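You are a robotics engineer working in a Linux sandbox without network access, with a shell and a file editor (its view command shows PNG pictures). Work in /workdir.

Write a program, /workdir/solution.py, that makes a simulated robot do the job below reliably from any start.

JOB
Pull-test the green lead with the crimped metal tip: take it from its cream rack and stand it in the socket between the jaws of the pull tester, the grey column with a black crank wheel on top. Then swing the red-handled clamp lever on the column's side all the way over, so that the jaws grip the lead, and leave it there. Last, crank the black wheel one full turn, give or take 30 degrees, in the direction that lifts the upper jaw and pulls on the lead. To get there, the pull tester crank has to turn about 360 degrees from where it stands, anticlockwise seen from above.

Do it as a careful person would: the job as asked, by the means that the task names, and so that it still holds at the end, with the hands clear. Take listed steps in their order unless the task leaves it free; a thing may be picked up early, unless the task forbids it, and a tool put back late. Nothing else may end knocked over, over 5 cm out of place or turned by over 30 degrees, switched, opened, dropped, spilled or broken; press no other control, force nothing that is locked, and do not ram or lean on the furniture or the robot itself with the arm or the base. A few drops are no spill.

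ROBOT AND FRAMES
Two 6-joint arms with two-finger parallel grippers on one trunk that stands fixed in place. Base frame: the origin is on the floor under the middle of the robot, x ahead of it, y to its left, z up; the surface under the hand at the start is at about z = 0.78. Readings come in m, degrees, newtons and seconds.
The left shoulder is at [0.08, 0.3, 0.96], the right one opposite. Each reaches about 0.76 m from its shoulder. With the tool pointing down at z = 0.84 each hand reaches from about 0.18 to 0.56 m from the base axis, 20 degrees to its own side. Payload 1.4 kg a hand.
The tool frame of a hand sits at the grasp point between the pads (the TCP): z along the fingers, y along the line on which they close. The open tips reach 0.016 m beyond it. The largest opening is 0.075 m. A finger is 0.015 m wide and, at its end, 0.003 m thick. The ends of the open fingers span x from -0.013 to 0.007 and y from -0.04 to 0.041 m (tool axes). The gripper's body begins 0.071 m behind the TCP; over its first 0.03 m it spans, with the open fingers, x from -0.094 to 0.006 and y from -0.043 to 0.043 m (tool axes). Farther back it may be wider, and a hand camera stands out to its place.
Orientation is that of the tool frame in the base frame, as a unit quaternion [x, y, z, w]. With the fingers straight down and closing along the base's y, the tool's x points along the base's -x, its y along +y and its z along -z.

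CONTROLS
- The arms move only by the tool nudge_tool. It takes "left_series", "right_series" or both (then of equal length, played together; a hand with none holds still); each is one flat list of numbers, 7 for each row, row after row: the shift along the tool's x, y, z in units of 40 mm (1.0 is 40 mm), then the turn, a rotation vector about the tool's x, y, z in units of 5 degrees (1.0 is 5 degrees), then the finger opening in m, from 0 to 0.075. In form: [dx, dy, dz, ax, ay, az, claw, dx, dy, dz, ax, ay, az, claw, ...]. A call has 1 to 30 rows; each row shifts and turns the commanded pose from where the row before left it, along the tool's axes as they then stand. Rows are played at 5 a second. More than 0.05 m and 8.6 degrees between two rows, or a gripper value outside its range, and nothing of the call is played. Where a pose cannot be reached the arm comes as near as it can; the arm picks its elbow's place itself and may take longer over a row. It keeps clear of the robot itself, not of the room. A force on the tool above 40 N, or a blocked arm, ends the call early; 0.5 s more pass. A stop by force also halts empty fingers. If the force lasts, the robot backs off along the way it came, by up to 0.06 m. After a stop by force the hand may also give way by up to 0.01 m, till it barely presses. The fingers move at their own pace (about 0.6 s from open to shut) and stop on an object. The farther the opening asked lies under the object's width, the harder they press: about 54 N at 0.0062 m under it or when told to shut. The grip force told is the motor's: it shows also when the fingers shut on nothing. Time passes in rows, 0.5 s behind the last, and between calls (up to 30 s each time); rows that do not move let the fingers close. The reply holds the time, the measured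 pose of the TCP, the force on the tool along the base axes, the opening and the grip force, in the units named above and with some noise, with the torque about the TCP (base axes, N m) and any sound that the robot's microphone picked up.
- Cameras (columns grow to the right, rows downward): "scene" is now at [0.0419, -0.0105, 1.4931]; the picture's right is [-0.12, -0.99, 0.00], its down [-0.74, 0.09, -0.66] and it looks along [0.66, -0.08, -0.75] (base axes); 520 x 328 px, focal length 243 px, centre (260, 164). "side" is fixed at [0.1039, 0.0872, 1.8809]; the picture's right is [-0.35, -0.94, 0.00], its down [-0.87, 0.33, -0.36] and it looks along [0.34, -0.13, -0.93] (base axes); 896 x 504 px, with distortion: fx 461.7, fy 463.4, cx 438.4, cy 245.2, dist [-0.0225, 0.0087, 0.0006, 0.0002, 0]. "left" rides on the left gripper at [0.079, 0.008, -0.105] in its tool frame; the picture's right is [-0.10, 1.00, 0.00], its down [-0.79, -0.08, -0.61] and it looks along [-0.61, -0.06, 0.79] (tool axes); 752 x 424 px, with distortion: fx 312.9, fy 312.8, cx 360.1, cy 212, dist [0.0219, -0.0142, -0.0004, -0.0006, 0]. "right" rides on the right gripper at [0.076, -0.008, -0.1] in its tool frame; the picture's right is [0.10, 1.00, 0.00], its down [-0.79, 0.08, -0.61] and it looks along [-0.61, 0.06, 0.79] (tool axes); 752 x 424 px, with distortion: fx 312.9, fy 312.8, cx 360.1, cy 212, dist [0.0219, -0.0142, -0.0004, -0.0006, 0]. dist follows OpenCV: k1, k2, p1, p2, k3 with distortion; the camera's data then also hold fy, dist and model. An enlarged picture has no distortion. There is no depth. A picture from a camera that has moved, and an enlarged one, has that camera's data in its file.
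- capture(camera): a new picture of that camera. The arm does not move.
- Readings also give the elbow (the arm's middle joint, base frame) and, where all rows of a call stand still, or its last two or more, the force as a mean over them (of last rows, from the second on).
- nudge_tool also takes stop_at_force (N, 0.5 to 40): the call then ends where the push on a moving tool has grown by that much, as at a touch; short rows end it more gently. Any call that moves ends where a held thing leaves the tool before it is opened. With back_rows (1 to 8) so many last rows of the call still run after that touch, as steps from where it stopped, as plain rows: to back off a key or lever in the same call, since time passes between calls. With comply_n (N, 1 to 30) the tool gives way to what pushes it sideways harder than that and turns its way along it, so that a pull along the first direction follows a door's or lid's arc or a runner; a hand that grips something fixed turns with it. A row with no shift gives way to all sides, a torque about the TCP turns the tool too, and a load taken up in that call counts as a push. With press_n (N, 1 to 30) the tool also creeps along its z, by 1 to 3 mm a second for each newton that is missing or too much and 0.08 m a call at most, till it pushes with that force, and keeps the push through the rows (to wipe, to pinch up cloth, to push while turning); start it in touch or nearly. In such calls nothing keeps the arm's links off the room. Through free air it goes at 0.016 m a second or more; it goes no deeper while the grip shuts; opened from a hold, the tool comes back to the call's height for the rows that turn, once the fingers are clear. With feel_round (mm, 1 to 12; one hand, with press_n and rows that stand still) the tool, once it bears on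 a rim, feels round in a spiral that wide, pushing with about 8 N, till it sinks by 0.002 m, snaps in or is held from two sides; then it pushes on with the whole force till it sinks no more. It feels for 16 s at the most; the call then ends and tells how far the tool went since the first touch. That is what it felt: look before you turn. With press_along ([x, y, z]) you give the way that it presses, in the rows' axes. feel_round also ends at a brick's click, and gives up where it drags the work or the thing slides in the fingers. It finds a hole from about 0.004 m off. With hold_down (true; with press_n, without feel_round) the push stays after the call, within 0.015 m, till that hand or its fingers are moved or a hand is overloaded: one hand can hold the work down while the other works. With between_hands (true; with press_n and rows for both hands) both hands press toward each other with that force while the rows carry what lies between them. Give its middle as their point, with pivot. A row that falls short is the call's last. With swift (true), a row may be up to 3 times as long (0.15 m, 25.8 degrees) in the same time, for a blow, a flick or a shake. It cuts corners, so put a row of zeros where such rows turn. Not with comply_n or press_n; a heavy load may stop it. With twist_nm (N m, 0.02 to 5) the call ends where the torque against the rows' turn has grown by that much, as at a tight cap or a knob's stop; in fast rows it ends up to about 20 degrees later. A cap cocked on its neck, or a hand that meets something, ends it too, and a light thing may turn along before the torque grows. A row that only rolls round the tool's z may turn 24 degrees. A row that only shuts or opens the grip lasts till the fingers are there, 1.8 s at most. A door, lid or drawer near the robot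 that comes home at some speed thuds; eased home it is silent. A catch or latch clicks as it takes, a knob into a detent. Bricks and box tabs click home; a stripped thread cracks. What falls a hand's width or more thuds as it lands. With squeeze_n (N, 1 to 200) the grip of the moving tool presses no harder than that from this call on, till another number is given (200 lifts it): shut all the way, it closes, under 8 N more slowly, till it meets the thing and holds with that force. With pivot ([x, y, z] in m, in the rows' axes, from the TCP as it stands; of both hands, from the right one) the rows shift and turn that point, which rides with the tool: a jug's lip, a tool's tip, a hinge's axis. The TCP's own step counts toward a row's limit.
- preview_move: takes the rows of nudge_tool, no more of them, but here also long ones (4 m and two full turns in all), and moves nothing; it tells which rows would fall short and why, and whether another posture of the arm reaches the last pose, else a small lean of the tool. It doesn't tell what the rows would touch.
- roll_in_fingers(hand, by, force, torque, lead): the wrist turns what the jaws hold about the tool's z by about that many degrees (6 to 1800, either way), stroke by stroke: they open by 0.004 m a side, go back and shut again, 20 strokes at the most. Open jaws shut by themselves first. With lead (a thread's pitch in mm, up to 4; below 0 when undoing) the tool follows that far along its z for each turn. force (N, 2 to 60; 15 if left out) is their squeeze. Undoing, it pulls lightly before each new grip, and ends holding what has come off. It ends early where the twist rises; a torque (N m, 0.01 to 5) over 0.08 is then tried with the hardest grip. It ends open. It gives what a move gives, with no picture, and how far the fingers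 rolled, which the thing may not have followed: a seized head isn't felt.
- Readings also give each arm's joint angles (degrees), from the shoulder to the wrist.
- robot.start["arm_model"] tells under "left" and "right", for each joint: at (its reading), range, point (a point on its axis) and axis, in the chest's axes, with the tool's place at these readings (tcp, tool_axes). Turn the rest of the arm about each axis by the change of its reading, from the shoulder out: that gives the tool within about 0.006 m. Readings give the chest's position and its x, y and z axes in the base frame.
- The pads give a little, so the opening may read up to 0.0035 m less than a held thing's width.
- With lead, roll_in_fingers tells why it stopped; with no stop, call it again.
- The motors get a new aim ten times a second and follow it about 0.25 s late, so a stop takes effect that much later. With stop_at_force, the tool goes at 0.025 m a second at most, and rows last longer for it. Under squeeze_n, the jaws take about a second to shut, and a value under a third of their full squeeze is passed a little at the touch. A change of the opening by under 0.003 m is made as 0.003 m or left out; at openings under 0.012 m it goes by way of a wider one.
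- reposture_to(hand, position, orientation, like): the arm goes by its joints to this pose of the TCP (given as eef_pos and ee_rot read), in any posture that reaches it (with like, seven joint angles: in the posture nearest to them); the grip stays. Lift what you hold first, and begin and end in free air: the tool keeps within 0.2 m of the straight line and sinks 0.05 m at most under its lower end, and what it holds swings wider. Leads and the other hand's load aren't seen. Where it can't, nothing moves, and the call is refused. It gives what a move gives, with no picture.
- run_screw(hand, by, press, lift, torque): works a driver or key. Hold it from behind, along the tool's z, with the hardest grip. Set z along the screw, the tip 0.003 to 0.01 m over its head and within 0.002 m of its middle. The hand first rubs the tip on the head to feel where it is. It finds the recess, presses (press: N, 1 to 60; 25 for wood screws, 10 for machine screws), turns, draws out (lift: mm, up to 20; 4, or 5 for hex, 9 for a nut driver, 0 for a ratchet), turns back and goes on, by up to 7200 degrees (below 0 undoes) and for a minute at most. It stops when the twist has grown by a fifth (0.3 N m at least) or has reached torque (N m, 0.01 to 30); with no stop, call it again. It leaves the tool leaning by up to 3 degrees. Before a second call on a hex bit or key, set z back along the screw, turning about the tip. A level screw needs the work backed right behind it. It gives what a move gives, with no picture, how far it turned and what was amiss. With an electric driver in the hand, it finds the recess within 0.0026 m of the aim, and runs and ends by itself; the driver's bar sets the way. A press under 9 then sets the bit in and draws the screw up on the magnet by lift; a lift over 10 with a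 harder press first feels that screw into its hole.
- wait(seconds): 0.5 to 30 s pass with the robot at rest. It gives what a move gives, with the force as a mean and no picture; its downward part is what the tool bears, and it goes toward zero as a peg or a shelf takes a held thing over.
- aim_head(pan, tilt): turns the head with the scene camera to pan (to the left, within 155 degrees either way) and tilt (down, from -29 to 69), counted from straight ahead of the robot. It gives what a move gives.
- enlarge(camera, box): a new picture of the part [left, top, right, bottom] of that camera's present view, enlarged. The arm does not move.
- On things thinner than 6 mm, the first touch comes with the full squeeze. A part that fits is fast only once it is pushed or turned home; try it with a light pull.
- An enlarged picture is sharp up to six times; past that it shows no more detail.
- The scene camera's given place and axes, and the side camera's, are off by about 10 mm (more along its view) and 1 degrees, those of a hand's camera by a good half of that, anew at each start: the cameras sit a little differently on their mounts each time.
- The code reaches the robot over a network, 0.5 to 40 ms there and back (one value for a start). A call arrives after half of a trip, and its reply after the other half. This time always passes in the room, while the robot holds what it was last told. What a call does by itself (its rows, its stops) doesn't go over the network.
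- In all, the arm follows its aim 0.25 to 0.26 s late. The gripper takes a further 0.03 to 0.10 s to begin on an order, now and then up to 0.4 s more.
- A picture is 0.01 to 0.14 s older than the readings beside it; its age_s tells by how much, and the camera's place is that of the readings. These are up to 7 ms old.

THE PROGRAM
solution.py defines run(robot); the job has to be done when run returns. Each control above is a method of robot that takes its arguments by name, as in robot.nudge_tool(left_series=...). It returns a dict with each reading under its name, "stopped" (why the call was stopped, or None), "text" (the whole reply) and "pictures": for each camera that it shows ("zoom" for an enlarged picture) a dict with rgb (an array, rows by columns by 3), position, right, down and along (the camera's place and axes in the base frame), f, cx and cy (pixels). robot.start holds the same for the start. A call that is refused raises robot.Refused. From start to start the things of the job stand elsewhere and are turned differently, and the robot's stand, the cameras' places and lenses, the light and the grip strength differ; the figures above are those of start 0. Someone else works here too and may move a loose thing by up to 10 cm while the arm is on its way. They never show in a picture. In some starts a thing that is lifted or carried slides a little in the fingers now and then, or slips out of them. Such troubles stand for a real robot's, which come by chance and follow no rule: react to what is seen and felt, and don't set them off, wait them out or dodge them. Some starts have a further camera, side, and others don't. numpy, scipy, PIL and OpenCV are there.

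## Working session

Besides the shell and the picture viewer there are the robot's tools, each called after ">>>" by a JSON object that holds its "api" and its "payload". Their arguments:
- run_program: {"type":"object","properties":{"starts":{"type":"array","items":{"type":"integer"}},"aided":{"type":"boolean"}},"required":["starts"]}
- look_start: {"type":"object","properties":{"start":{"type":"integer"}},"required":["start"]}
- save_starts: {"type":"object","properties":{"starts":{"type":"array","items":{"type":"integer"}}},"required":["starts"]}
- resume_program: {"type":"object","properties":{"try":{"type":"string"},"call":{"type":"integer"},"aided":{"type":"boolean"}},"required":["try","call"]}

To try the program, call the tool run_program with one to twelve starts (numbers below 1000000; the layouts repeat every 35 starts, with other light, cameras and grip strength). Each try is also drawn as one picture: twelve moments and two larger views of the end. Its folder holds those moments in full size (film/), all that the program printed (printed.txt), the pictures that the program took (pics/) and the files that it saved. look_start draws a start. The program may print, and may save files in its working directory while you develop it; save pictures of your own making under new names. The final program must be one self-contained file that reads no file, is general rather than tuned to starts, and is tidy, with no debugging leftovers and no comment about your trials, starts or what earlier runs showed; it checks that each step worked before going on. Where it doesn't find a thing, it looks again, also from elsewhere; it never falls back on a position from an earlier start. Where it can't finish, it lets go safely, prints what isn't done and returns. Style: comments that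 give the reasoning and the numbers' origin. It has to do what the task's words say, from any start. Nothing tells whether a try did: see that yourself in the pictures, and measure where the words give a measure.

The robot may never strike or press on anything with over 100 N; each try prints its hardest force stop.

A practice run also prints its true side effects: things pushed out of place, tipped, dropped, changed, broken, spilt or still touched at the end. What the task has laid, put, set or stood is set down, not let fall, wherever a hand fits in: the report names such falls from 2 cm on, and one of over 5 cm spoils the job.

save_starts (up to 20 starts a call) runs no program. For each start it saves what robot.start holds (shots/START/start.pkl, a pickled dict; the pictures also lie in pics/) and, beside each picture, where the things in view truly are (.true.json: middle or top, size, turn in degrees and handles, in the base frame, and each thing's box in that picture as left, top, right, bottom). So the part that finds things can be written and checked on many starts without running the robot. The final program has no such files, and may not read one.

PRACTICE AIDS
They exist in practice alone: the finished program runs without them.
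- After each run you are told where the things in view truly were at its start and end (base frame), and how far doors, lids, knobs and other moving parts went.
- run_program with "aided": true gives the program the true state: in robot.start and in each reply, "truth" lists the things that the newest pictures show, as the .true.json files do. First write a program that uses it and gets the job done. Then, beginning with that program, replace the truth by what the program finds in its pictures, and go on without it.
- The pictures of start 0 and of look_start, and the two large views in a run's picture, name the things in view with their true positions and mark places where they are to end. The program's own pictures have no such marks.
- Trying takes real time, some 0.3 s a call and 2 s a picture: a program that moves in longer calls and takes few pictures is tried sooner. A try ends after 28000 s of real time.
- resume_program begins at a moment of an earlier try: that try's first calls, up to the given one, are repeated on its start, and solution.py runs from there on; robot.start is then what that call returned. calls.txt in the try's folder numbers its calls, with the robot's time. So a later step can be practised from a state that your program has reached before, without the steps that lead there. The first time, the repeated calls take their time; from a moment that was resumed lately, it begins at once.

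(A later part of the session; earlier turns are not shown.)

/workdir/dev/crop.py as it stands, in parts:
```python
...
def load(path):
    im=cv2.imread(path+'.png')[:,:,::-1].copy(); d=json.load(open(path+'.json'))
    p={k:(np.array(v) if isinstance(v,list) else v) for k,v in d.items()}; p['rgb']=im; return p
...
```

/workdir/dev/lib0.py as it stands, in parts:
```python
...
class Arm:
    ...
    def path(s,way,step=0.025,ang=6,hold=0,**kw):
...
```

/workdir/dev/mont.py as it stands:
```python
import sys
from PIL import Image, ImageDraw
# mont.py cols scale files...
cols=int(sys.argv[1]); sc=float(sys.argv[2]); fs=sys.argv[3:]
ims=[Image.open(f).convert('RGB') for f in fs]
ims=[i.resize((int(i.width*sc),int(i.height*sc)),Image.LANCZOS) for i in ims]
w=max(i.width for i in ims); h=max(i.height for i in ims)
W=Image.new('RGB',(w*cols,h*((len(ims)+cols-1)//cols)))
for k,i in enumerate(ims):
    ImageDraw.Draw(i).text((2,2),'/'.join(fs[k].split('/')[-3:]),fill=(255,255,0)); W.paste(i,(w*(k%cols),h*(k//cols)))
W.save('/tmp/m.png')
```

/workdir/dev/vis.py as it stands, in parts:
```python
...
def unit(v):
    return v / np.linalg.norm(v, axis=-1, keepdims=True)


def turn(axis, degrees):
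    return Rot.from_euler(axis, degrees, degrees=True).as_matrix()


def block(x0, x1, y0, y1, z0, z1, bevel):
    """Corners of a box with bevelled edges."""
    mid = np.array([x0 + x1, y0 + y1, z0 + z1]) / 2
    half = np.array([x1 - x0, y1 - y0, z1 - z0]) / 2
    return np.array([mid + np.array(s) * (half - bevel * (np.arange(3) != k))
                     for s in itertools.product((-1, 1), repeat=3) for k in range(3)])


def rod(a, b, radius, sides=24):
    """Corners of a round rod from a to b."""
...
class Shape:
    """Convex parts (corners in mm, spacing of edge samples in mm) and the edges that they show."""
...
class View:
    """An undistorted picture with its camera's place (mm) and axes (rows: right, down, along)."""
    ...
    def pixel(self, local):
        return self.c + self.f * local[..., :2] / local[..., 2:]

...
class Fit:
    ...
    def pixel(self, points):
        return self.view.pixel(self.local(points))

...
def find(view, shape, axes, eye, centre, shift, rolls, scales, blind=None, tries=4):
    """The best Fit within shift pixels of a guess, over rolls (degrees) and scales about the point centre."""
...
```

View /tmp/m.png

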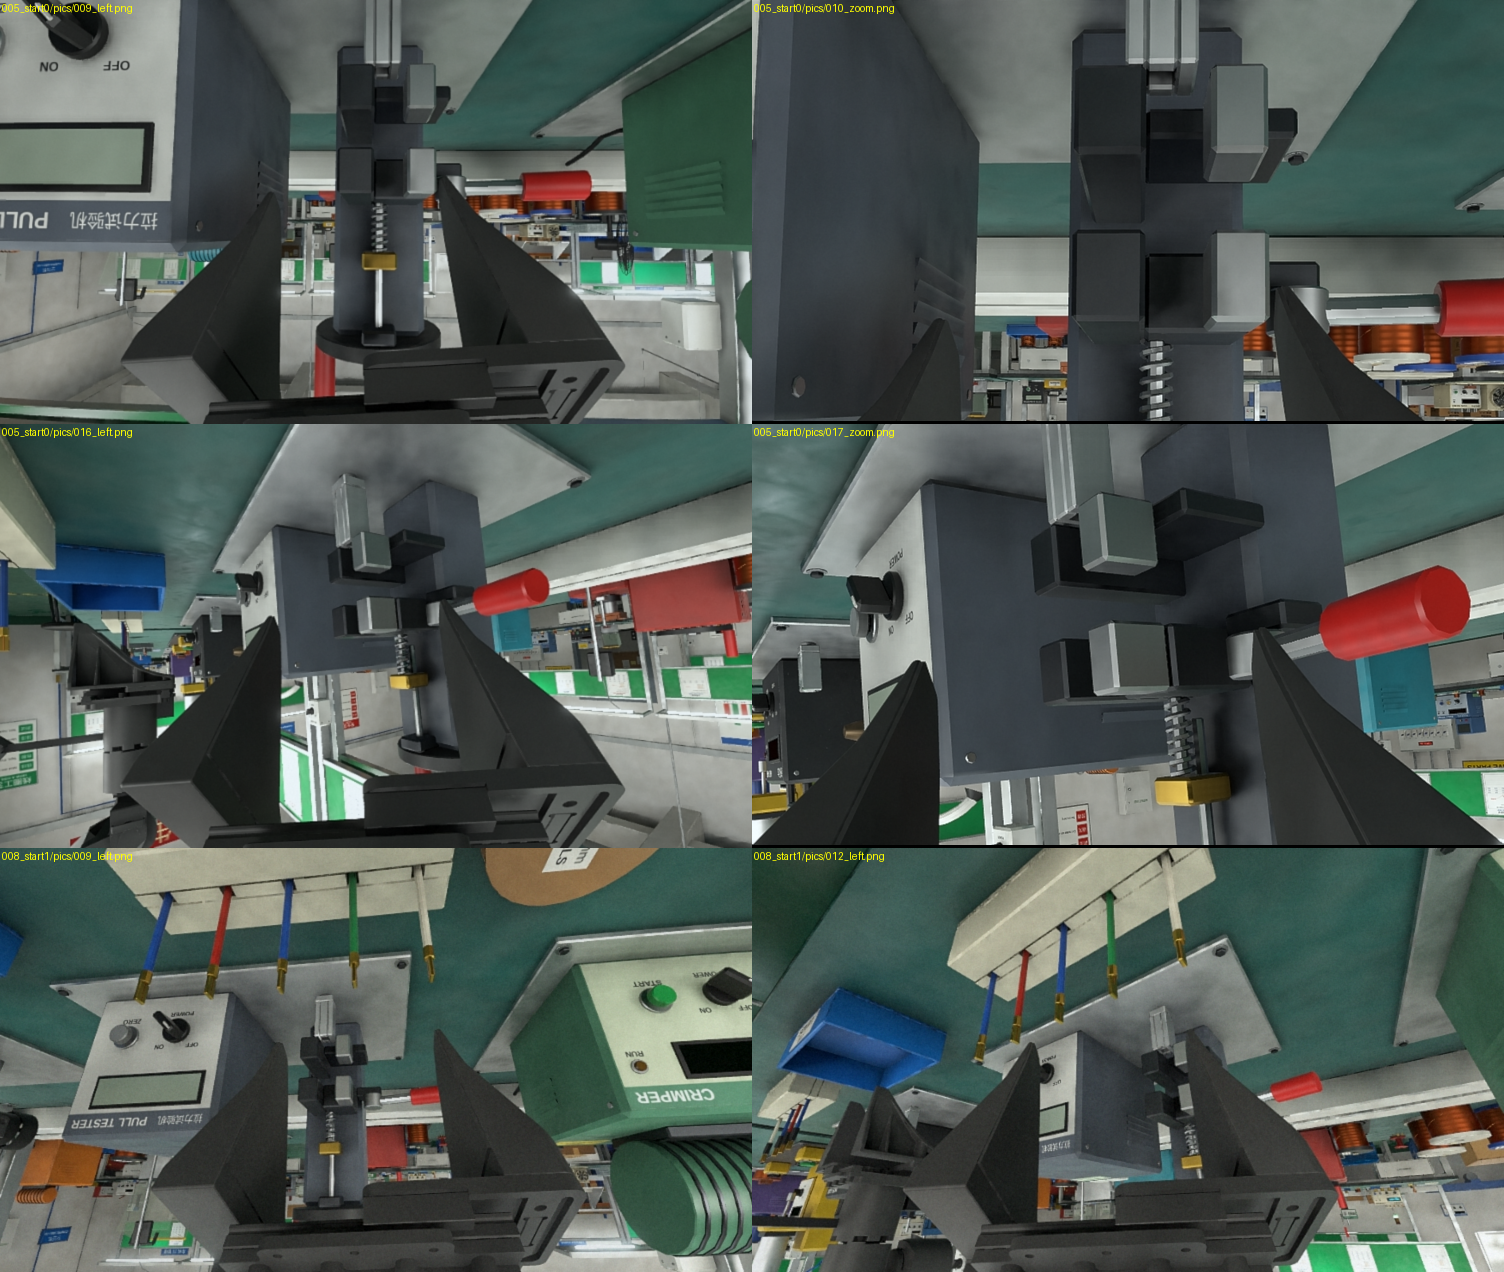

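```bash
cd /workdir; python3 -c "
import pickle,numpy as np
d=pickle.load(open('shots/0/start.pkl','rb'))
print(d.keys())
for k,v in d['arm_model']['left'].items(): print(k,v)
print(d['arm_model'].keys())
print({k:v for k,v in d['pictures']['left'].items() if k!='rgb'})
print(d['left_ee_rot'],d['chest position'],d['chest axes'])
import os
for s in sorted(os.listdir('shots'),key=int):
    if os.path.exists(f'shots/{s}/start.pkl'):
        d=pickle.load(open(f'shots/{s}/start.pkl','rb')); print(s,d['chest position'],d['head pan, tilt'],d['pictures']['scene']['position'],d['pictures']['scene']['f'],d['left_eef_pos'], d['arm_model']['left']['point'][0])
"; head -c 2500 runs/008_start1/printed.txt
```

```text
dict_keys(['stopped', 'text', 'clock', 'left_eef_pos', 'left_ee_rot', 'left_force', 'left_ft_torque', 'left_width', 'left_gripper_force', 'left_joint angles', 'left_elbow', 'right_eef_pos', 'right_ee_rot', 'right_force', 'right_ft_torque', 'right_width', 'right_gripper_force', 'right_joint angles', 'right_elbow', 'chest position', 'chest axes', 'head pan, tilt', 'pictures', 'arm_model'])
at [0.17, 7.94, 0.0, 118.15, 54.89, 90.24, -0.44]
range [[-148.0, 173.0], [-88.0, 118.0], [0.0, 0.0], [2.0, 175.0], [-88.0, 88.0], [2.0, 178.0], [-118.0, 118.0]]
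point [[0.06, 0.3, -0.0409], [0.08, 0.2999, 0.0], [0.08, 0.2999, 0.0], [0.1165, 0.2998, 0.2615], [0.3498, 0.2991, 0.1656], [0.388, 0.2991, 0.091], [0.3479, 0.2993, 0.0563]]
axis [[0.0, 0.0, -1.0], [0.0029, 1.0, 0.0], [0.0, 0.0, 0.0], [0.0029, 1.0, 0.0], [0.0029, 1.0, 0.0], [0.9999, -0.0029, -0.0172], [0.0172, -0.0043, 0.9998]]
slides [False, False, False, False, False, False, False]
tcp [0.3017, 0.3003, -0.0739]
tool_axes [[-0.9998, 0.0105, 0.0172], [0.0106, 0.9999, 0.0041], [-0.0172, 0.0043, -0.9998]]
dict_keys(['left', 'right'])
{'position': array([0.224 , 0.3089, 0.9932]), 'right': array([0.1071, 0.9942, 0.0017]), 'down': array([ 0.7979, -0.087 ,  0.5966]), 'along': array([ 0.5933, -0.0625, -0.8026]), 'f': 312.9, 'cx': 360.1, 'cy': 212.0, 'fy': 312.8, 'dist': array([ 0.0219, -0.0142, -0.0004, -0.0006,  0.    ]), 'model': 'radial', 'age_s': 0.101}
[0.005, 1.0, 0.002, -0.009] [0.0001, 0.0001, 0.96] [[1.0, 0.0, 0.0], [0.0, 1.0, 0.0], [0.0, 0.0, 1.0]]
0 [0.0001, 0.0001, 0.96] [-6.8, 48.4] [ 0.0419 -0.0105  1.4931] 242.7 [0.3017, 0.3002, 0.8861] [0.06, 0.3, -0.0409]
1 [-0.0, -0.0001, 0.96] [0.7, 54.4] [3.5400e-02 1.1000e-03 1.4841e+00] 218.3 [0.397, 0.3025, 0.8853] [0.06, 0.3, -0.0409]
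2 [-0.0003, 0.0002, 0.9602] [-5.4, 50.6] [ 0.0397 -0.0081  1.4897] 268.3 [0.3049, 0.3008, 0.8844] [0.06, 0.3, -0.0409]
3 [-0.0, 0.0001, 0.96] [-14.2, 47.6] [ 0.0406 -0.0219  1.4942] 227.6 [0.3082, 0.2979, 0.8855] [0.06, 0.3, -0.0409]
4 [0.0001, -0.0002, 0.9601] [14.7, 51.9] [0.0357 0.0215 1.4877] 228.5 [0.3981, 0.2994, 0.885] [0.06, 0.3, -0.0409]
5 [0.0001, 0.0, 0.96] [6.2, 44.6] [0.0459 0.0101 1.499 ] 224.9 [0.3058, 0.3006, 0.8852] [0.06, 0.3, -0.0409]
6 [-0.0001, -0.0, 0.96] [0.1, 54.4] [3.5500e-02 2.0000e-04 1.4841e+00] 225.3 [0.3061, 0.2999, 0.8848] [0.06, 0.3, -0.0409]
7 [0.0, 0.0001, 0.9598] [-15.8, 49.6] [ 0.0379 -0.0236  1.4912] 242.3 [0.3058, 0.3, 0.8857] [0.06, 0.3, -0.0409]
9 [-0.0001, 0.0001, 0.96] [-5.7, 47.1] [ 0.0434 -0.009   1.495 ] 256.0 [0.3067, 0.3, 0.885] [0.06, 0.3, -0.0409]
10 [-0.0, -0.0001, 0.9598] [18.2, 45.1] [0.0412 0.0286 1.4981] 268.4 [0.3974, 0.2994, 0.8858] [0.06, 0.3, -0.0409]
11 [0.0001, -0.0, 0.9601] [18.0, 42.9] [0.0434 0.0291 1.5018] 218.5 [0.3981, 0.301, 0.8849] [0.06, 0.3, -0.0409]
14 [-0.0001, 0.0001, 0.9601] [-9.0, 48.8] [ 0.041  -0.0138  1.4924] 227.6 [0.3066, 0.2998, 0.8842] [0.06, 0.3, -0.0409]
15 [0.0, 0.0, 0.9601] [-14.0, 54.8] [ 0.0327 -0.0197  1.4836] 267.5 [0.3064, 0.3004, 0.8844] [0.06, 0.3, -0.0409]
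16 [0.0001, -0.0, 0.96] [18.9, 49.1] [0.037  0.0285 1.4919] 236.4 [0.3973, 0.3004, 0.8851] [0.06, 0.3, -0.0409]
18 [0.0002, 0.0, 0.96] [-0.3, 48.7] [ 4.2100e-02 -5.0000e-04  1.4925e+00] 243.8 [0.3974, 0.3009, 0.8857] [0.06, 0.3, -0.0409]
19 [-0.0, 0.0001, 0.96] [16.7, 52.1] [0.0348 0.0242 1.4875] 222.4 [0.3987, 0.3029, 0.8853] [0.06, 0.3, -0.0409]
20 [0.0001, 0.0001, 0.9599] [-10.9, 48.1] [ 0.0412 -0.0168  1.4935] 259.0 [0.3082, 0.2995, 0.8857] [0.06, 0.3, -0.0409]
21 [0.0, -0.0001, 0.9601] [-14.1, 51.4] [ 0.0365 -0.0206  1.4884] 247.5 [0.3088, 0.3007, 0.8857] [0.06, 0.3, -0.0409]
23 [0.0, 0.0001, 0.96] [7.4, 49.9] [0.0401 0.0111 1.4907] 218.7 [0.307, 0.2986, 0.8845] [0.06, 0.3, -0.0409]
24 [-0.0, 0.0001, 0.9601] [-12.0, 51.6] [ 0.037  -0.0177  1.4882] 248.3 [0.3081, 0.3003, 0.8851] [0.06, 0.3, -0.0409]
26 [-0.0001, 0.0001, 0.96] [0.1, 42.3] [4.8600e-02 1.0000e-04 1.5028e+00] 224.6 [0.3973, 0.3008, 0.8852] [0.06, 0.3, -0.0409]
27 [0.0, 0.0001, 0.96] [2.2, 47.7] [0.0432 0.0035 1.4941] 229.0 [0.3958, 0.2997, 0.8872] [0.06, 0.3, -0.0409]
33 [0.0, -0.0, 0.96] [15.8, 55.1] [0.0316 0.0219 1.4831] 238.5 [0.3069, 0.3019, 0.8846] [0.06, 0.3, -0.0409]
34 [-0.0001, -0.0002, 0.9601] [18.8, 53.0] [0.0327 0.0268 1.486 ] 199.0 [0.306, 0.2995, 0.8843] [0.06, 0.3, -0.0409]
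43 [0.0001, 0.0001, 0.9599] [17.1, 43.6] [0.0432 0.0275 1.5006] 217.9 [0.3972, 0.299, 0.8852] [0.06, 0.3, -0.0409]
47 [0.0001, 0.0001, 0.96] [-6.0, 43.8] [ 0.0467 -0.0097  1.5004] 197.6 [0.3063, 0.2996, 0.8844] [0.06, 0.3, -0.0409]
52 [0.0, -0.0001, 0.96] [-3.9, 56.3] [ 0.0329 -0.0054  1.4815] 193.7 [0.307, 0.3, 0.8853] [0.06, 0.3, -0.0409]
left t 1.6 cmd [0.36 0.28 0.99] err mm [ 0.   0.3 -5.5] deg [-0.1  0.8  0.1] F [-3.9  1.6 -3.8] w 0.075 q [3.5, 7.3, 0.0, 94.9, 68.6, 90.5, 3.6]
left t 3.8 cmd [0.38  0.094 0.977] err mm [-2.8  2.3 -0.1] deg [ 0.1  0.5 -0.6] F [-4.1  4.7 -1.8] w 0.075 q [36.7, 8.4, 0.0, 97.7, 49.5, 107.1, 32.5]
left t 5.1 cmd [0.38  0.074 0.947] err mm [0.7 0.7 4.9] deg [-0.3 -0.1 -0.3] F [0.1 1.  1.7] w 0.075 q [39.1, 11.9, 0.0, 99.5, 44.2, 108.1, 34.9]
left t 7.3 cmd [0.38  0.074 0.947] err mm [-1.3  0.6  1. ] deg [-0.2 -0.4  0. ] F [-2.8  2.6 -1. ] w 0.075 q [35.7, 12.5, 0.0, 98.9, 43.2, 92.5, 5.3]
left t 9.4 cmd [0.49 0.02 0.99] err mm [-0.7  1.8  3.6] deg [-0.4 -0.2 -0.5] F [-5.9  5.2 -3.2] w 0.075 q [36.8, 36.5, 0.0, 56.5, 57.3, 109.7, 31.2]
left t 10.8 cmd [0.49 0.02 0.99] err mm [-0.6  1.8  3.6] deg [-0.4 -0.2 -0.5] F [-6.3  4.1 -3. ] w 0.075 q [36.8, 36.5, 0.0, 56.5, 57.3, 109.7, 31.2]
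left t 12.3 cmd [0.49 0.02 0.99] err mm [0.1 2.1 4.3] deg [-0.4 -0.3  0. ] F [-2.   2.2 -1.9] w 0.0301 q [36.8, 36.7, 0.0, 56.2, 57.4, 110.0, 31.6]
left t 13.8 cmd [0.49 0.02 0.99] err mm [0.3 1.6 2.9] deg [-0.4 -0.3  0. ] F [ 1.6 -1.4  0.3] w 0.0122 q [36.9, 36.9, 0.0, 56.1, 57.4, 110.0, 31.6]
left t 15.2 cmd [0.52 0.02 0.97] err mm [-3.   1.8  3.7] deg [-0.2 -0.2  0.2] F [-5.7  3.8 -2.1] w 0.0122 q [35.0, 42.9, 0.0, 50.5, 56.6, 109.3, 30.0]
left t 15.9 cmd [0.52  0.02  0.968] err mm [-2.5  1.2  5.3] deg [-0.3 -0.3  0.1] F [-4.5  3.4 -2.1] w 0.0122 q [35.0, 43.0, 0.0, 50.4, 56.5, 109.3, 30.0]
left t 16.6 cmd [0.52  0.02  0.966] err mm [-0.8  0.2  7. ] deg [-0.5 -0.6  0.2] F [ 1.4 -1.3  1.5] w 0.0122 q [35.0, 43.0, 0.0, 50.6, 55.8, 109.3, 30.0]
left t 17.4 cmd [0.52  0.02  0.964] err mm [-0.4  0.2  7. ] deg [-0.4 -0.6  0.2] F [-1.  -0.5  1.8] w 0.0122 q [35.0, 43.0, 0.0, 51.0, 55.4, 109.3, 30.0]
left t 18.1 cmd [0.52  0.02  0.962] err mm [-0.4  0.2  6.4] deg [-0.4 -0.5  0.1] F [ 0.9 -0.6  1.9] w 0.0122 q [35.0, 43.0, 0.0, 51.6, 54.9, 109.3, 30.0]
left t 18.8 cmd [0.52  0.02  0.964] err mm [-0.6  0.2  4.2] deg [-0.3 -0.5  0.1] F [-4.   2.4 -1.2] w 0.0122 q [35.0, 43.0, 0.0, 51.5, 55.0, 109.3, 30.0]
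left t 19.5 cmd [0.52  0.02  0.966] err mm [-0.5  0.1  4.1] deg [-0.4 -0.6  0.2] F [-2.2  1.1 -0.4] w 0.0122 q [35.0, 43.0, 0.0, 51.2, 55.3, 109.3, 30.0]
left t 20.3 cmd [0.52  0.02  0.968] err mm [ 0.3 -0.1  3.9] deg [-0.5 -0.6  0.1] F [-2.2  1.4 -0.2] w 0.0122 q [35.0, 43.2, 0.0, 50.4, 55.7, 109.3, 30.0]
left t 21.0 cmd [0.52 0.02 0.97] err mm [-0.1 -0.4  3.5] deg [-0.4 -0.6  0.1] F [-10
```

```bash
mkdir -p /workdir/src && cd /workdir && cp dev/vis.py src/a.py && cat > src/b.py <<'EOF'


def frame(place=(0, 0, 0), axes=np.eye(3)):
    pose = np.eye(4)
    pose[:3, :3], pose[:3, 3] = axes, place
    return pose


def aimed(place, heading, pitch, roll=0):
    """A tool pose whose fingers point along heading (degrees to the left) and pitch (degrees down)."""
    return frame(place, turn('z', heading) @ turn('y', pitch - 90) @ np.diag([-1, 1, -1]) @ turn('z', roll))


def carry(pose, points):
    return np.asarray(points, float) @ pose[:3, :3].T + pose[:3, 3]


def gap(a, b):
    """Shift (mm) and turn (radians) from pose a to pose b."""
    return np.r_[b[:3, 3] - a[:3, 3], Rot.from_matrix(b[:3, :3] @ a[:3, :3].T).as_rotvec()]


def moved(pose, step):
    return frame(pose[:3, 3] + step[:3], Rot.from_rotvec(step[3:]).as_matrix() @ pose[:3, :3])


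inv = np.linalg.inv
FRICTION = np.radians([0.15, 0.25, 0.7, 0.15, 0.1, 0.1])


class Arm:
    def __init__(self, robot, side):
        self.robot, self.side = robot, side
        model = robot.start['arm_model'][side]
        self.live = [i for i, (low, high) in enumerate(model['range']) if high > low]
        chest = frame(np.array(robot.start['chest position']) * 1000, np.array(robot.start['chest axes']).T)
        self.axes = unit(np.array(model['axis'])[self.live]) @ chest[:3, :3].T
        self.points = carry(chest, np.array(model['point'])[self.live] * 1000)
        self.zero = np.radians(model['at'])[self.live]
        self.low, self.high = np.radians(model['range'])[self.live].T
        self.tool = chest @ frame(np.array(model['tcp']) * 1000, Rot.from_matrix(np.array(model['tool_axes']).T).as_matrix())
        self.slack, self.claw = np.zeros(6), 75
        self.read(robot.start)
        self.home = self.pose

    def forward(self, q):
        pose, axes, points = np.eye(4), [], []
        for axis, point, R in zip(self.axes, self.points, Rot.from_rotvec(self.axes * (q - self.zero)[:, None]).as_matrix()):
            axes.append(pose[:3, :3] @ axis)
            points.append(carry(pose, point))
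            pose = pose @ frame(point - R @ point, R)
        pose = pose @ self.tool
        return pose, np.c_[np.cross(axes, pose[:3, 3] - points), axes].T

    def solve(self, goal, q):
        weight = np.array([1, 1, 1, 100, 100, 100])
        for _ in range(25):
            pose, J = self.forward(q)
            miss, J = gap(pose, goal) * weight, J * weight[:, None]
            if np.linalg.norm(miss) < 0.02:
                break
            step = np.linalg.solve(J.T @ J + 4 * np.eye(6), J.T @ miss)
            q = np.clip(q + step / max(1, np.abs(step).max() / 0.3), self.low, self.high)
        return q, np.linalg.norm(miss)

    def read(self, reply):
        self.reply = reply
        self.pose = frame(np.array(reply[self.side + '_eef_pos']) * 1000, Rot.from_quat(reply[self.side + '_ee_rot']).as_matrix())
        self.force = np.array(reply[self.side + '_force'])
        self.width = reply[self.side + '_width'] * 1000
        self.q = self.solve(self.pose, np.radians(reply[self.side + '_joint angles'])[self.live])[0]

    def go(self, *goals, step=30, rest=1, **options):
        rows, here, q = [], self.pose, self.q
        aim = self.forward(q + self.slack)[0]
        for goal in goals:
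            way = gap(here, goal)
            count = int(max(np.linalg.norm(way[:3]) / step, np.degrees(np.linalg.norm(way[3:])) / 6)) + 1
            for i in range(count):
                before, q = q, self.solve(moved(here, way * (i + 1) / count), q)[0]
                share = np.clip(np.abs(q - before) * count / 0.001, 0, 1)
                self.slack += share * (FRICTION * np.sign(q - before) - self.slack)
                last, aim = aim, self.forward(q + self.slack)[0]
                row = gap(np.eye(4), inv(last) @ aim)
                rows.append([*row[:3] / 40, *np.degrees(row[3:]) / 5, self.claw / 1000])
            here = goal
        rows += [[0] * 6 + [self.claw / 1000]] * rest
        for i in range(0, len(rows), 30):
            self.read(self.robot.nudge_tool(**{self.side + '_series': np.ravel(rows[i:i + 30]).tolist()}, **options))
            if self.reply['stopped']:
                return False
        return True

    def grip(self, opening, **options):
        self.claw = opening
        return self.go(rest=3, **options)


def tester_parts():
    parts = []
    for z in (59, 107):
        parts += [(block(-12, 14, 14, 30, z - 13, z + 13, 1.5), 2), (block(-12, 60, -25, -4.5, z - 13, z + 13, 1.5), 2)]
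    return parts + [
        (block(16, 60, -4.5, 30, 94, 120, 1.5), 3), (block(15, 60, -4.5, 45, 46, 56, 1.5), 3),
        (block(-10.5, 10.5, -10.5, -4.5, 0, 45, 1), 2), (block(-10.5, 10.5, 4.5, 10.5, 0, 45, 1), 2),
        (block(-10.5, -4.5, -4.5, 4.5, 0, 45, 1), 2), (block(4.5, 10.5, -4.5, 4.5, 0, 45, 1), 2),
        (block(-10.5, 10.5, -10.5, 10.5, -12, 0, 1), 2),
        (block(34, 60, -12, 12, 155, 167, 1.5), 2), (rod([47, 0, 167], [47, 0, 212], 2.5), 3), (rod([47, 0, 120], [47, 0, 155], 6.5), 0),
        (block(60, 130, -35, 35, -12, 220, 5), 4), (block(45, 60, 30, 60, 90, 101, 1.5), 3), (rod([40, 50, 102], [40, 50, 118], 10), 3),
        (block(-30, 170, -260, -100, -12, 153, 5), 5), (block(-60, 210, -300, 100, -20, -12, 2), 5),
        (rod([95, 0, 222], [95, 0, 234], 53), 8)]


def rack_parts():
    parts = [(block(-30, -4, -100, 100, 8, 48, 1.5), 5), (block(4, 30, -100, 100, 8, 48, 1.5), 5), (block(-30, 30, -100, 100, 0, 8, 1.5), 5)]
    for y in (-80, -40, 0, 40, 80):
        parts += [(rod([0, y, 48], [0, y, 106.5], 2.3, 16), 2), (rod([0, y, 106.5], [0, y, 114], 2.8, 16), 1),
                  (block(-3, 3, y - 1, y + 1, 114, 126, 0.2), 1.5), (block(-4, 4, y + 4, min(y + 36, 100), 8, 48, 0.1), 3)]
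    return parts + [(block(-4, 4, -100, -84, 8, 48, 0.1), 3)]


class Fingers:
    LINE = np.array([[5.47, 15.04, -30.46], [5.3, 7.56, -12.01], [4.96, 2.72, 16.1], [4.13, 0.06, 15.66], [-7.51, -0.2, 13.87], [-35.89, 0.99, -18.42]])

    def __init__(self, opening):
        rows = []
        for side in (-1, 1):
            line = (self.LINE + [0, opening / 2, 0]) * [1, side, 1]
            for a, b, count in zip(line, line[1:], (30, 30, 8, 16, 30)):
                rows += [np.r_[a + (b - a) * (i + 0.5) / count, unit(b - a)] for i in range(count)]
        self.rows = np.array(rows)

    def edges(self, eye):
        return self.rows[:, :3], self.rows[:, 3:], np.ones(len(self.rows), bool)


TESTER, RACK = Shape(tester_parts()), Shape(rack_parts())
EOF
cat > dev/x1.py <<'EOF'

np.set_printoptions(precision=1,suppress=True,linewidth=170)
def truth(r):
    T={}
    for t in r['truth']: T.setdefault(t['name'],t)
    return T
def cpose(fit): return frame(fit.eye,fit.axes.T)
def snap(robot,cam):
    r=robot.capture(camera=cam); snap.r=r
    return View(r['pictures'][cam])
def zoomto(robot,cam,v,uv,k):
    half=v.size/2/k; c=np.clip(uv,half+.01,v.size-half-.01)
    return View(robot.enlarge(camera=cam,box=[float(x) for x in(*(c-half),*(c+half))])['pictures']['zoom'])
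def calib(arm):
    v=View(arm.robot.start['pictures'][arm.side]); c=inv(arm.pose)@cpose(v)
    f=find(v,Fingers(75),c[:3,:3].T,c[:3,3],np.zeros(3),30,(-1.5,0,1.5),(.93,.96,1,1.04,1.08),tries=2)
    arm.mount=cpose(f); print('calib',round(f.score,2),gap(c,arm.mount)*[1,1,1,57,57,57])
def look(arm,shape,obj,centre,tag=''):
    v=snap(arm.robot,arm.side); c=inv(obj)@arm.pose@arm.mount
    f=find(v,shape,c[:3,:3].T,c[:3,3],np.array(centre,float),v.f*.17,(-4,0,4),(.93,1,1.07))
    new=arm.pose@arm.mount@inv(cpose(f)); print('look',tag,round(f.score,2),'obj',new[:3,3],gap(np.eye(4),new)[3:]*57.3,'tool in obj',(inv(new)@arm.pose)[:3,3])
    arm.fit=f
    return new
def go(arm,*goals,**kw):
    ok=arm.go(*goals,**kw); r=arm.reply
    ex=[l for l in r['text'].split('\n') if not any(l.startswith(k) for k in('clock','left_','right_','chest','head','left joints','right joints'))]
    print(arm.side,'t',r['clock'],'err',(gap(goals[-1],arm.pose)*[1,1,1,57.3,57.3,57.3]) if goals else '','F',arm.force,'w %.1f'%arm.width,r[arm.side+'_gripper_force'],r['stopped'] or '',ex or '')
    return ok
def lead(r):
    t=truth(r).get('crimped lead'); return t and (t['centre'],t['tilt'],t['yaw'])
EOF
cat > dev/e4.py <<'EOF'
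def run(robot):
    T=truth(robot.start); S=np.array(T['pull tester lead socket']['top'])*1000; G=np.array(T['crimped lead']['centre'])*1000
    L=Arm(robot,'left'); R=Arm(robot,'right'); calib(L); calib(R)
    rack=frame([G[0],G[1]-40,780]); tester=frame(S); p=50
    L.claw=30
    go(L,aimed(L.pose[:3,3]+[0,0,100],0,78),rack@aimed([-7,40,126+70],0,p))
    rack=look(L,RACK,rack,[0,0,70])
    go(L,rack@aimed([-7,40,126+30],0,p))
    rack=look(L,RACK,rack,[0,0,70])
    A=np.array([4.5,0,16])
    tool=aimed([0,0,0],0,p); tool[:3,3]=np.array([0,40,126-9])-tool[:3,:3]@A
    print('want',tool[:3,3])
    go(L,rack@tool,step=10)
    rack=look(L,RACK,rack,[0,0,70])
    go(L,rack@tool,step=10)
    rack=look(L,RACK,rack,[0,0,70]); v=L.fit.view
    zoomto(robot,'left',v,L.fit.pixel([0,40,112]),4)
    L.claw=0; go(L,rest=4)
    rack=look(L,RACK,rack,[0,0,70]);print(lead(snap.r))
    zoomto(robot,'left',v,L.fit.pixel([0,40,112]),4)
    now=inv(rack)@L.pose
    go(L,rack@frame([0,0,75])@now,step=10)
    snap(robot,'left');print(lead(snap.r))
    hold=inv(now)@frame([0,40,8])
    go(R,aimed(R.pose[:3,3]+[0,0,100],0,78),aimed(S+[-110,-130,190],60,45))
    go(L,tester@frame([-45,4.5,68])@inv(hold))
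    tester=look(L,TESTER,tester,[30,0,100]);print(lead(snap.r))
    go(L,tester@frame([-25,4.5,65])@inv(hold))
    tester=look(L,TESTER,tester,[30,0,100]);print(lead(snap.r))
    look(R,TESTER,frame(S),[30,0,100])
    go(L,tester@frame([0,2,55])@inv(hold),step=10)
    tester=look(L,TESTER,tester,[30,0,100]);print(lead(snap.r))
    for P,h,pp in(([-110,-130,190],60,45),([-60,-120,190],75,50),([-90,-90,110],45,35),([-110,-60,60],35,35)):
        go(R,aimed(S+P,h,pp)) if P[2]>100 else 0
        look(R,TESTER,frame(S),[30,0,100])
        zoomto(robot,'right',R.fit.view,R.fit.pixel([0,0,90]),2)
        if P[2]<150: break
EOF
cat > build.sh <<'EOF'
#!/bin/bash
cd /workdir; cat src/a.py src/b.py dev/x1.py "$@" > solution.py
EOF
chmod +x build.sh; ./build.sh dev/e4.py; python3 - <<'EOF'
import sys; sys.path.insert(0,'/workdir')
from solution import *
import pickle,time
class Rb: start=pickle.load(open('/workdir/shots/0/start.pkl','rb'))
A=Arm(Rb,'right'); S=np.array([510,20,800.])
for S in([510,20,800.],[610,20,800],[460,-30,800],[560,70,800]):
  for P,h,pp in(([-110,-130,190],60,45),([-60,-120,190],75,50),([-90,-90,110],45,35),([-110,-60,60],35,35)):
    t=time.time(); q,e=A.solve(aimed(np.add(S,P),h,pp),A.q); print(np.degrees(q),round(e,2),round(time.time()-t,4))
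EOF
```

```text
[ 21.2   0.4 109.5  32.2  63.7 -29.6] 0.0 0.0013
[ 19.2  19.7  83.1  51.9  57.9 -48.4] 0.0 0.0012
[ 28.3   6.1 130.6 -10.6  76.4  -9.8] 0.02 0.0012
[ 38.3  13.7 136.5 -25.1  92.7   1.9] 0.0 0.0013
[ 16.2  21.7  83.6  38.9  60.7 -34.2] 0.01 0.001
[ 15.3  49.7  34.9  72.4  56.3 -52.6] 0.0 0.0015
[ 21.7  23.9 107.   -3.6  71.1 -13.9] 0.0 0.0011
[ 29.4  28.  114.8 -17.7  85.4  -3.3] 0.0 0.0013
[ 14.8 -12.9 120.8  37.   59.9 -35.5] 0.0 0.001
[ 13.9   6.7  98.9  52.4  55.7 -54.3] 0.0 0.0011
[ 23.7  -8.6 144.8  -9.2  72.7 -12.6] 0.01 0.0011
[ 36.3   0.1 152.6 -27.7  91.1   0.8] 0.01 0.0013
[ 25.5  14.3  94.   32.2  66.4 -26. ] 0.0 0.0011
[ 23.1  35.7  59.7  57.3  59.6 -44.4] 0.0 0.0013
[ 31.3  19.5 113.7  -7.5  78.8  -8. ] 0.0 0.0013
[ 39.5  25.8 118.4 -19.2  93.7   2.6] 0.0 0.0013
```

>>> {"api": "run_program", "payload": {"starts": [0], "aided": true}}

```text
start 0: the program ran to its end; ended at 41 s after 31 calls; force stops 0; side effects: crimped lead is still touched; puller clamp was not taken as far as it goes; picture: runs/009_start0/film.png
truly, at the start (base frame, m): crimped lead middle [0.267, -0.04, 0.847], turned -180.0 degrees; pull tester lead socket top [0.51, 0.02, 0.8], turned -90.0 degrees; pull tester clamp lever middle [0.541, 0.106, 0.91], turned to 0.0 degrees (shut 0.0, open 70.0); pull tester crank middle [0.605, 0.015, 1.032], turned to -0.0 degrees (shut 0.0, open 360.0); parts bin middle [0.33, -0.33, 0.802], turned -90.0 degrees; terminal reel middle [0.33, 0.22, 0.791], turned -1.0 degrees; bare lead middle [0.33, 0.42, 0.847], turned 0.0 degrees; crimped lead middle [0.267, -0.16, 0.847], turned 180.0 degrees; crimping machine start button middle [0.471, 0.349, 0.843], slid to -0.0 (shut 0.0, open 0.004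); crimped lead middle [0.267, -0.12, 0.847], turned 180.0 degrees; pull tester zero button middle [0.471, -0.195, 0.843], slid to -0.0 (shut 0.0, open 0.004); crimping machine power switch middle [0.468, 0.407, 0.84], turned to -0.0 degrees (shut 0.0, open 90.0); bare lead middle [0.33, 0.5, 0.847], turned 0.0 degrees; lead rack middle [0.33, 0.5, 0.804], turned -90.0 degrees; sleeved lead middle [0.33, -0.52, 0.847], turned 0.0 degrees; crimped lead middle [0.267, -0.08, 0.847], turned 180.0 degrees
truly, at the end (base frame, m): crimped lead middle [0.515, 0.052, 0.915], turned -149.0 degrees; pull tester lead socket top [0.51, 0.02, 0.8], turned -90.0 degrees; pull tester clamp lever middle [0.541, 0.106, 0.91], turned to -0.0 degrees (shut 0.0, open 70.0); pull tester crank middle [0.605, 0.015, 1.032], turned to -0.0 degrees (shut 0.0, open 360.0); pull tester lead nut middle [0.557, 0.02, 0.961], slid to -0.0 (shut 0.0, open 0.04); pull tester upper jaw middle [0.511, 0.042, 0.907], slid to 0.0004 (shut 0.0, open 0.018); pull tester pulling head middle [0.541, 0.019, 0.907], slid to 0.0002 (shut 0.0, open 0.042); pull tester lower jaw middle [0.511, 0.042, 0.859], slid to 0.0 (shut 0.0, open 0.018); pull tester power switch middle [0.468, -0.137, 0.84], turned to -0.0 degrees (shut 0.0, open 90.0); pull tester zero button middle [0.471, -0.195, 0.843], slid to -0.0 (shut 0.0, open 0.004); crimped lead middle [0.267, -0.08, 0.847], turned 180.0 degrees; crimped lead middle [0.267, -0.12, 0.847], turned 180.0 degrees; crimped lead middle [0.267, 0.0, 0.847], turned 180.0 degrees; crimped lead middle [0.267, -0.16, 0.847], turned 180.0 degrees; lead rack middle [0.267, -0.08, 0.804], turned 90.0 degrees; terminal reel middle [0.33, 0.22, 0.791], turned -1.0 degrees
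truly, parts that move: pull tester clamp lever turns from 0 (shut) to 70 (open) degrees: 0 at the start, 0 to 0 on the way, -0 at the end; pull tester crank turns from 0 (shut) to 360 (open) degrees: -0 at the start, -0 to -0 on the way, -0 at the end; crimping machine start button slides from 0 (shut) to 4 (open) mm: -0 at the start, -0 to -0 on the way, -0 at the end; pull tester zero button slides from 0 (shut) to 4 (open) mm: -0 at the start, -0 to -0 on the way, -0 at the end; crimping machine power switch turns from 0 (shut) to 90 (open) degrees: -0 at the start, -0 to -0 on the way, -0 at the end; pull tester power switch turns from 0 (shut) to 90 (open) degrees: -0 at the start, -0 to -0 on the way, -0 at the end; pull tester upper jaw slides from 0 (shut) to 18 (open) mm: 0 at the start, 0 to 0.4 on the way, 0.4 at the end; pull tester lower jaw slides from 0 (shut) to 18 (open) mm: 0 at the start, 0 to 0 on the way, 0 at the end
calib 0.61 [ 0.7  2.   1.1 -0.2  0.1  0.7]
calib 0.6 [  6.8  -2.7 -17.3   0.1   0.    0.5]
left t 4.5 err [-1.2 -1.3  1.2 -0.7  0.1 -0.5] F [ 0.3  4.1 -1.8] w 29.9 0.1  
look  0.47 obj [271.7 -51.5 777.1] [ 4.9  2.1 -2.8] tool in obj [-21.   26.2 197.9]
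left t 6.4 err [-1.9  5.3 -2.1  1.  -0.1  0.8] F [-1.   0.1  1. ] w 29.9 0.0  
look  0.52 obj [271.7 -54.4 776. ] [ 4.9  2.4 -2.4] tool in obj [ -9.7  48.1 154.2]
want [ -6.8  40.  132.1]
left t 8.8 err [ 1.2 -1.1  1.  -0.1 -0.4 -0.3] F [-0.9 -0.4  1.4] w 29.9 0.0  
look  0.49 obj [273.  -56.4 776.4] [ 4.9  2.2 -2.6] tool in obj [ -6.6  40.9 132.8]
left t 10.7 err [ 1.3 -3.5  2.9 -0.6 -0.1 -0.1] F [-2.5  3.3 -1.1] w 29.9 0.0  
look  0.5 obj [273.  -56.2 776.7] [ 4.9  2.2 -2.5] tool in obj [ -5.5  36.6 135.1]
left t 13.3 err  F [-0.9  4.3 -0.1] w 0.9 54.0  
look  0.45 obj [272.7 -56.2 776.8] [ 4.9  2.2 -2.4] tool in obj [ -5.5  37.4 135.3]
([0.267, -0.042, 0.847], 1, 180.0)
left t 16.7 err [ 1.6 -0.7 -3.2  0.   0.1 -0.1] F [-1.3  3.  -1.1] w 0.9 53.5  
([0.27, -0.051, 0.918], 0, -180.0)
right t 20.7 err [-1.4 -1.6  1.3  0.1  0.  -0.3] F [-2.8 -1.1 -2. ] w 75.1 0.1  
left t 22.8 err [-71.  -41.7  -3.5   1.4   8.2 -15.4] F [-24.   -2.9  -1. ] w 0.9 54.2  
look  0.36 obj [519.3  41.5 794.2] [ 3.9  2.2 -1.6] tool in obj [-136.9  -51.7  196.3]
([0.372, -0.036, 0.928], 6, 166.0)
left t 26.0 err [45.  71.  16.4 -0.6 -6.5 14.3] F [-5.1  2.3 -1.5] w 0.9 54.0  
look  0.41 obj [499.6  43.7 790.7] [ 3.8  4.2 -2.2] tool in obj [ 23.6  73.8 210.9]
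([0.539, 0.092, 0.943], 4, -143.0)
look  0.29 obj [488.6  20.3 795.4] [ 1.3  3.6 -0.5] tool in obj [-101.2 -128.3  192.8]
left t 31.3 err [16.4 20.3  6.2  3.1 -2.7  3.1] F [-0.6  5.   0.4] w 0.9 54.1  
look  0.38 obj [501.7  36.5 794. ] [ 3.4  3.9 -3.2] tool in obj [  7.9  26.6 184.4]
([0.517, 0.052, 0.917], 9, -151.0)
right t 33.5 err [ 7.7  2.4  0.1  0.1 -0.7 -0.2] F [3.1 1.6 0.3] w 75.1 0.1  
look  0.28 obj [501.1  24.6 796.6] [ 1.6  3.  -0.8] tool in obj [-101.8 -128.3  191.8]
right t 36.3 err [-4.4 -1.   0.8 -0.3  0.2  0.4] F [-4.7 -0.1 -1.9] w 75.1 0.1  
look  0.26 obj [501.9  20.7 799. ] [ 1.3  3.3 -1.6] tool in obj [ -63.9 -119.   191.2]
right t 39.6 err [23.1 -3.8 43.8  1.5 -8.9 -2.4] F [-9.5 -7.6 14.1] w 75.1 0.0  
look  0.3 obj [500.1  26.7 793.9] [1.7 3.5 0.6] tool in obj [-67.6 -95.1 159.1]
```

View /workdir/runs/009_start0/film.png

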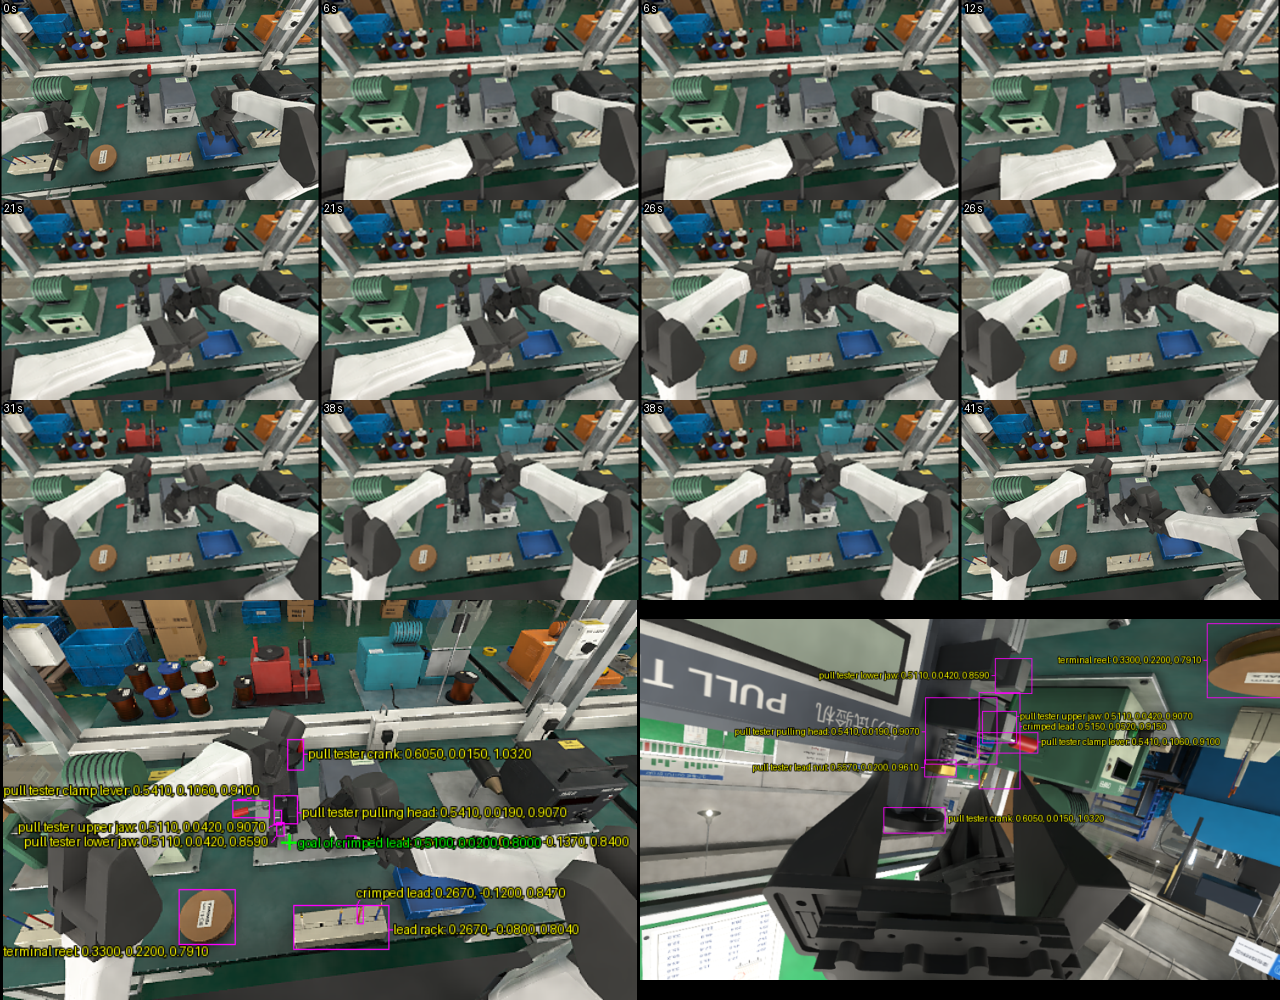

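```bash
cd /workdir; ls runs/009_start0/pics/*.png | tr '\n' ' '; cut -c1-200 runs/009_start0/calls.txt | head -40
```

```text
runs/009_start0/pics/000_left.png runs/009_start0/pics/000_right.png runs/009_start0/pics/000_scene.png runs/009_start0/pics/000_side.png runs/009_start0/pics/002_left.png runs/009_start0/pics/005_left.png runs/009_start0/pics/007_left.png runs/009_start0/pics/009_left.png runs/009_start0/pics/010_zoom.png runs/009_start0/pics/013_left.png runs/009_start0/pics/014_zoom.png runs/009_start0/pics/016_left.png runs/009_start0/pics/020_left.png runs/009_start0/pics/023_left.png runs/009_start0/pics/024_right.png runs/009_start0/pics/027_left.png runs/009_start0/pics/029_right.png runs/009_start0/pics/030_zoom.png runs/009_start0/pics/032_right.png runs/009_start0/pics/033_zoom.png runs/009_start0/pics/036_right.png runs/009_start0/pics/037_zoom.png 1 4.5 s nudge_tool
2 4.5 s capture
3 6.4 s nudge_tool
4 6.5 s capture
5 8.8 s nudge_tool
6 8.8 s capture
7 10.7 s nudge_tool
8 10.7 s capture
9 11.8 s enlarge
10 13.3 s nudge_tool
11 13.3 s capture
12 14.4 s enlarge
13 16.7 s nudge_tool
14 16.7 s capture
15 20.7 s nudge_tool
16 22.8 s nudge_tool
17 22.8 s capture
18 26.0 s nudge_tool
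19 26.0 s capture
20 27.3 s capture
21 31.3 s nudge_tool
22 31.4 s capture
23 33.5 s nudge_tool
24 33.5 s capture
25 34.9 s enlarge
26 36.3 s nudge_tool
27 36.3 s capture
28 37.7 s enlarge
29 39.6 s nudge_tool
30 39.6 s capture
31 40.9 s enlarge
```

```bash
cd /workdir; ls runs/009_start0/film; python3 dev/mont.py 2 1 runs/009_start0/pics/009_left.png runs/009_start0/pics/010_zoom.png runs/009_start0/pics/014_zoom.png runs/009_start0/pics/016_left.png runs/009_start0/pics/024_right.png runs/009_start0/pics/029_right.png
```

```text
00_0s.png
01_6s.png
02_6s.png
03_12s.png
04_21s.png
05_21s.png
06_26s.png
07_26s.png
08_31s.png
09_38s.png
10_38s.png
11_41s.png
```

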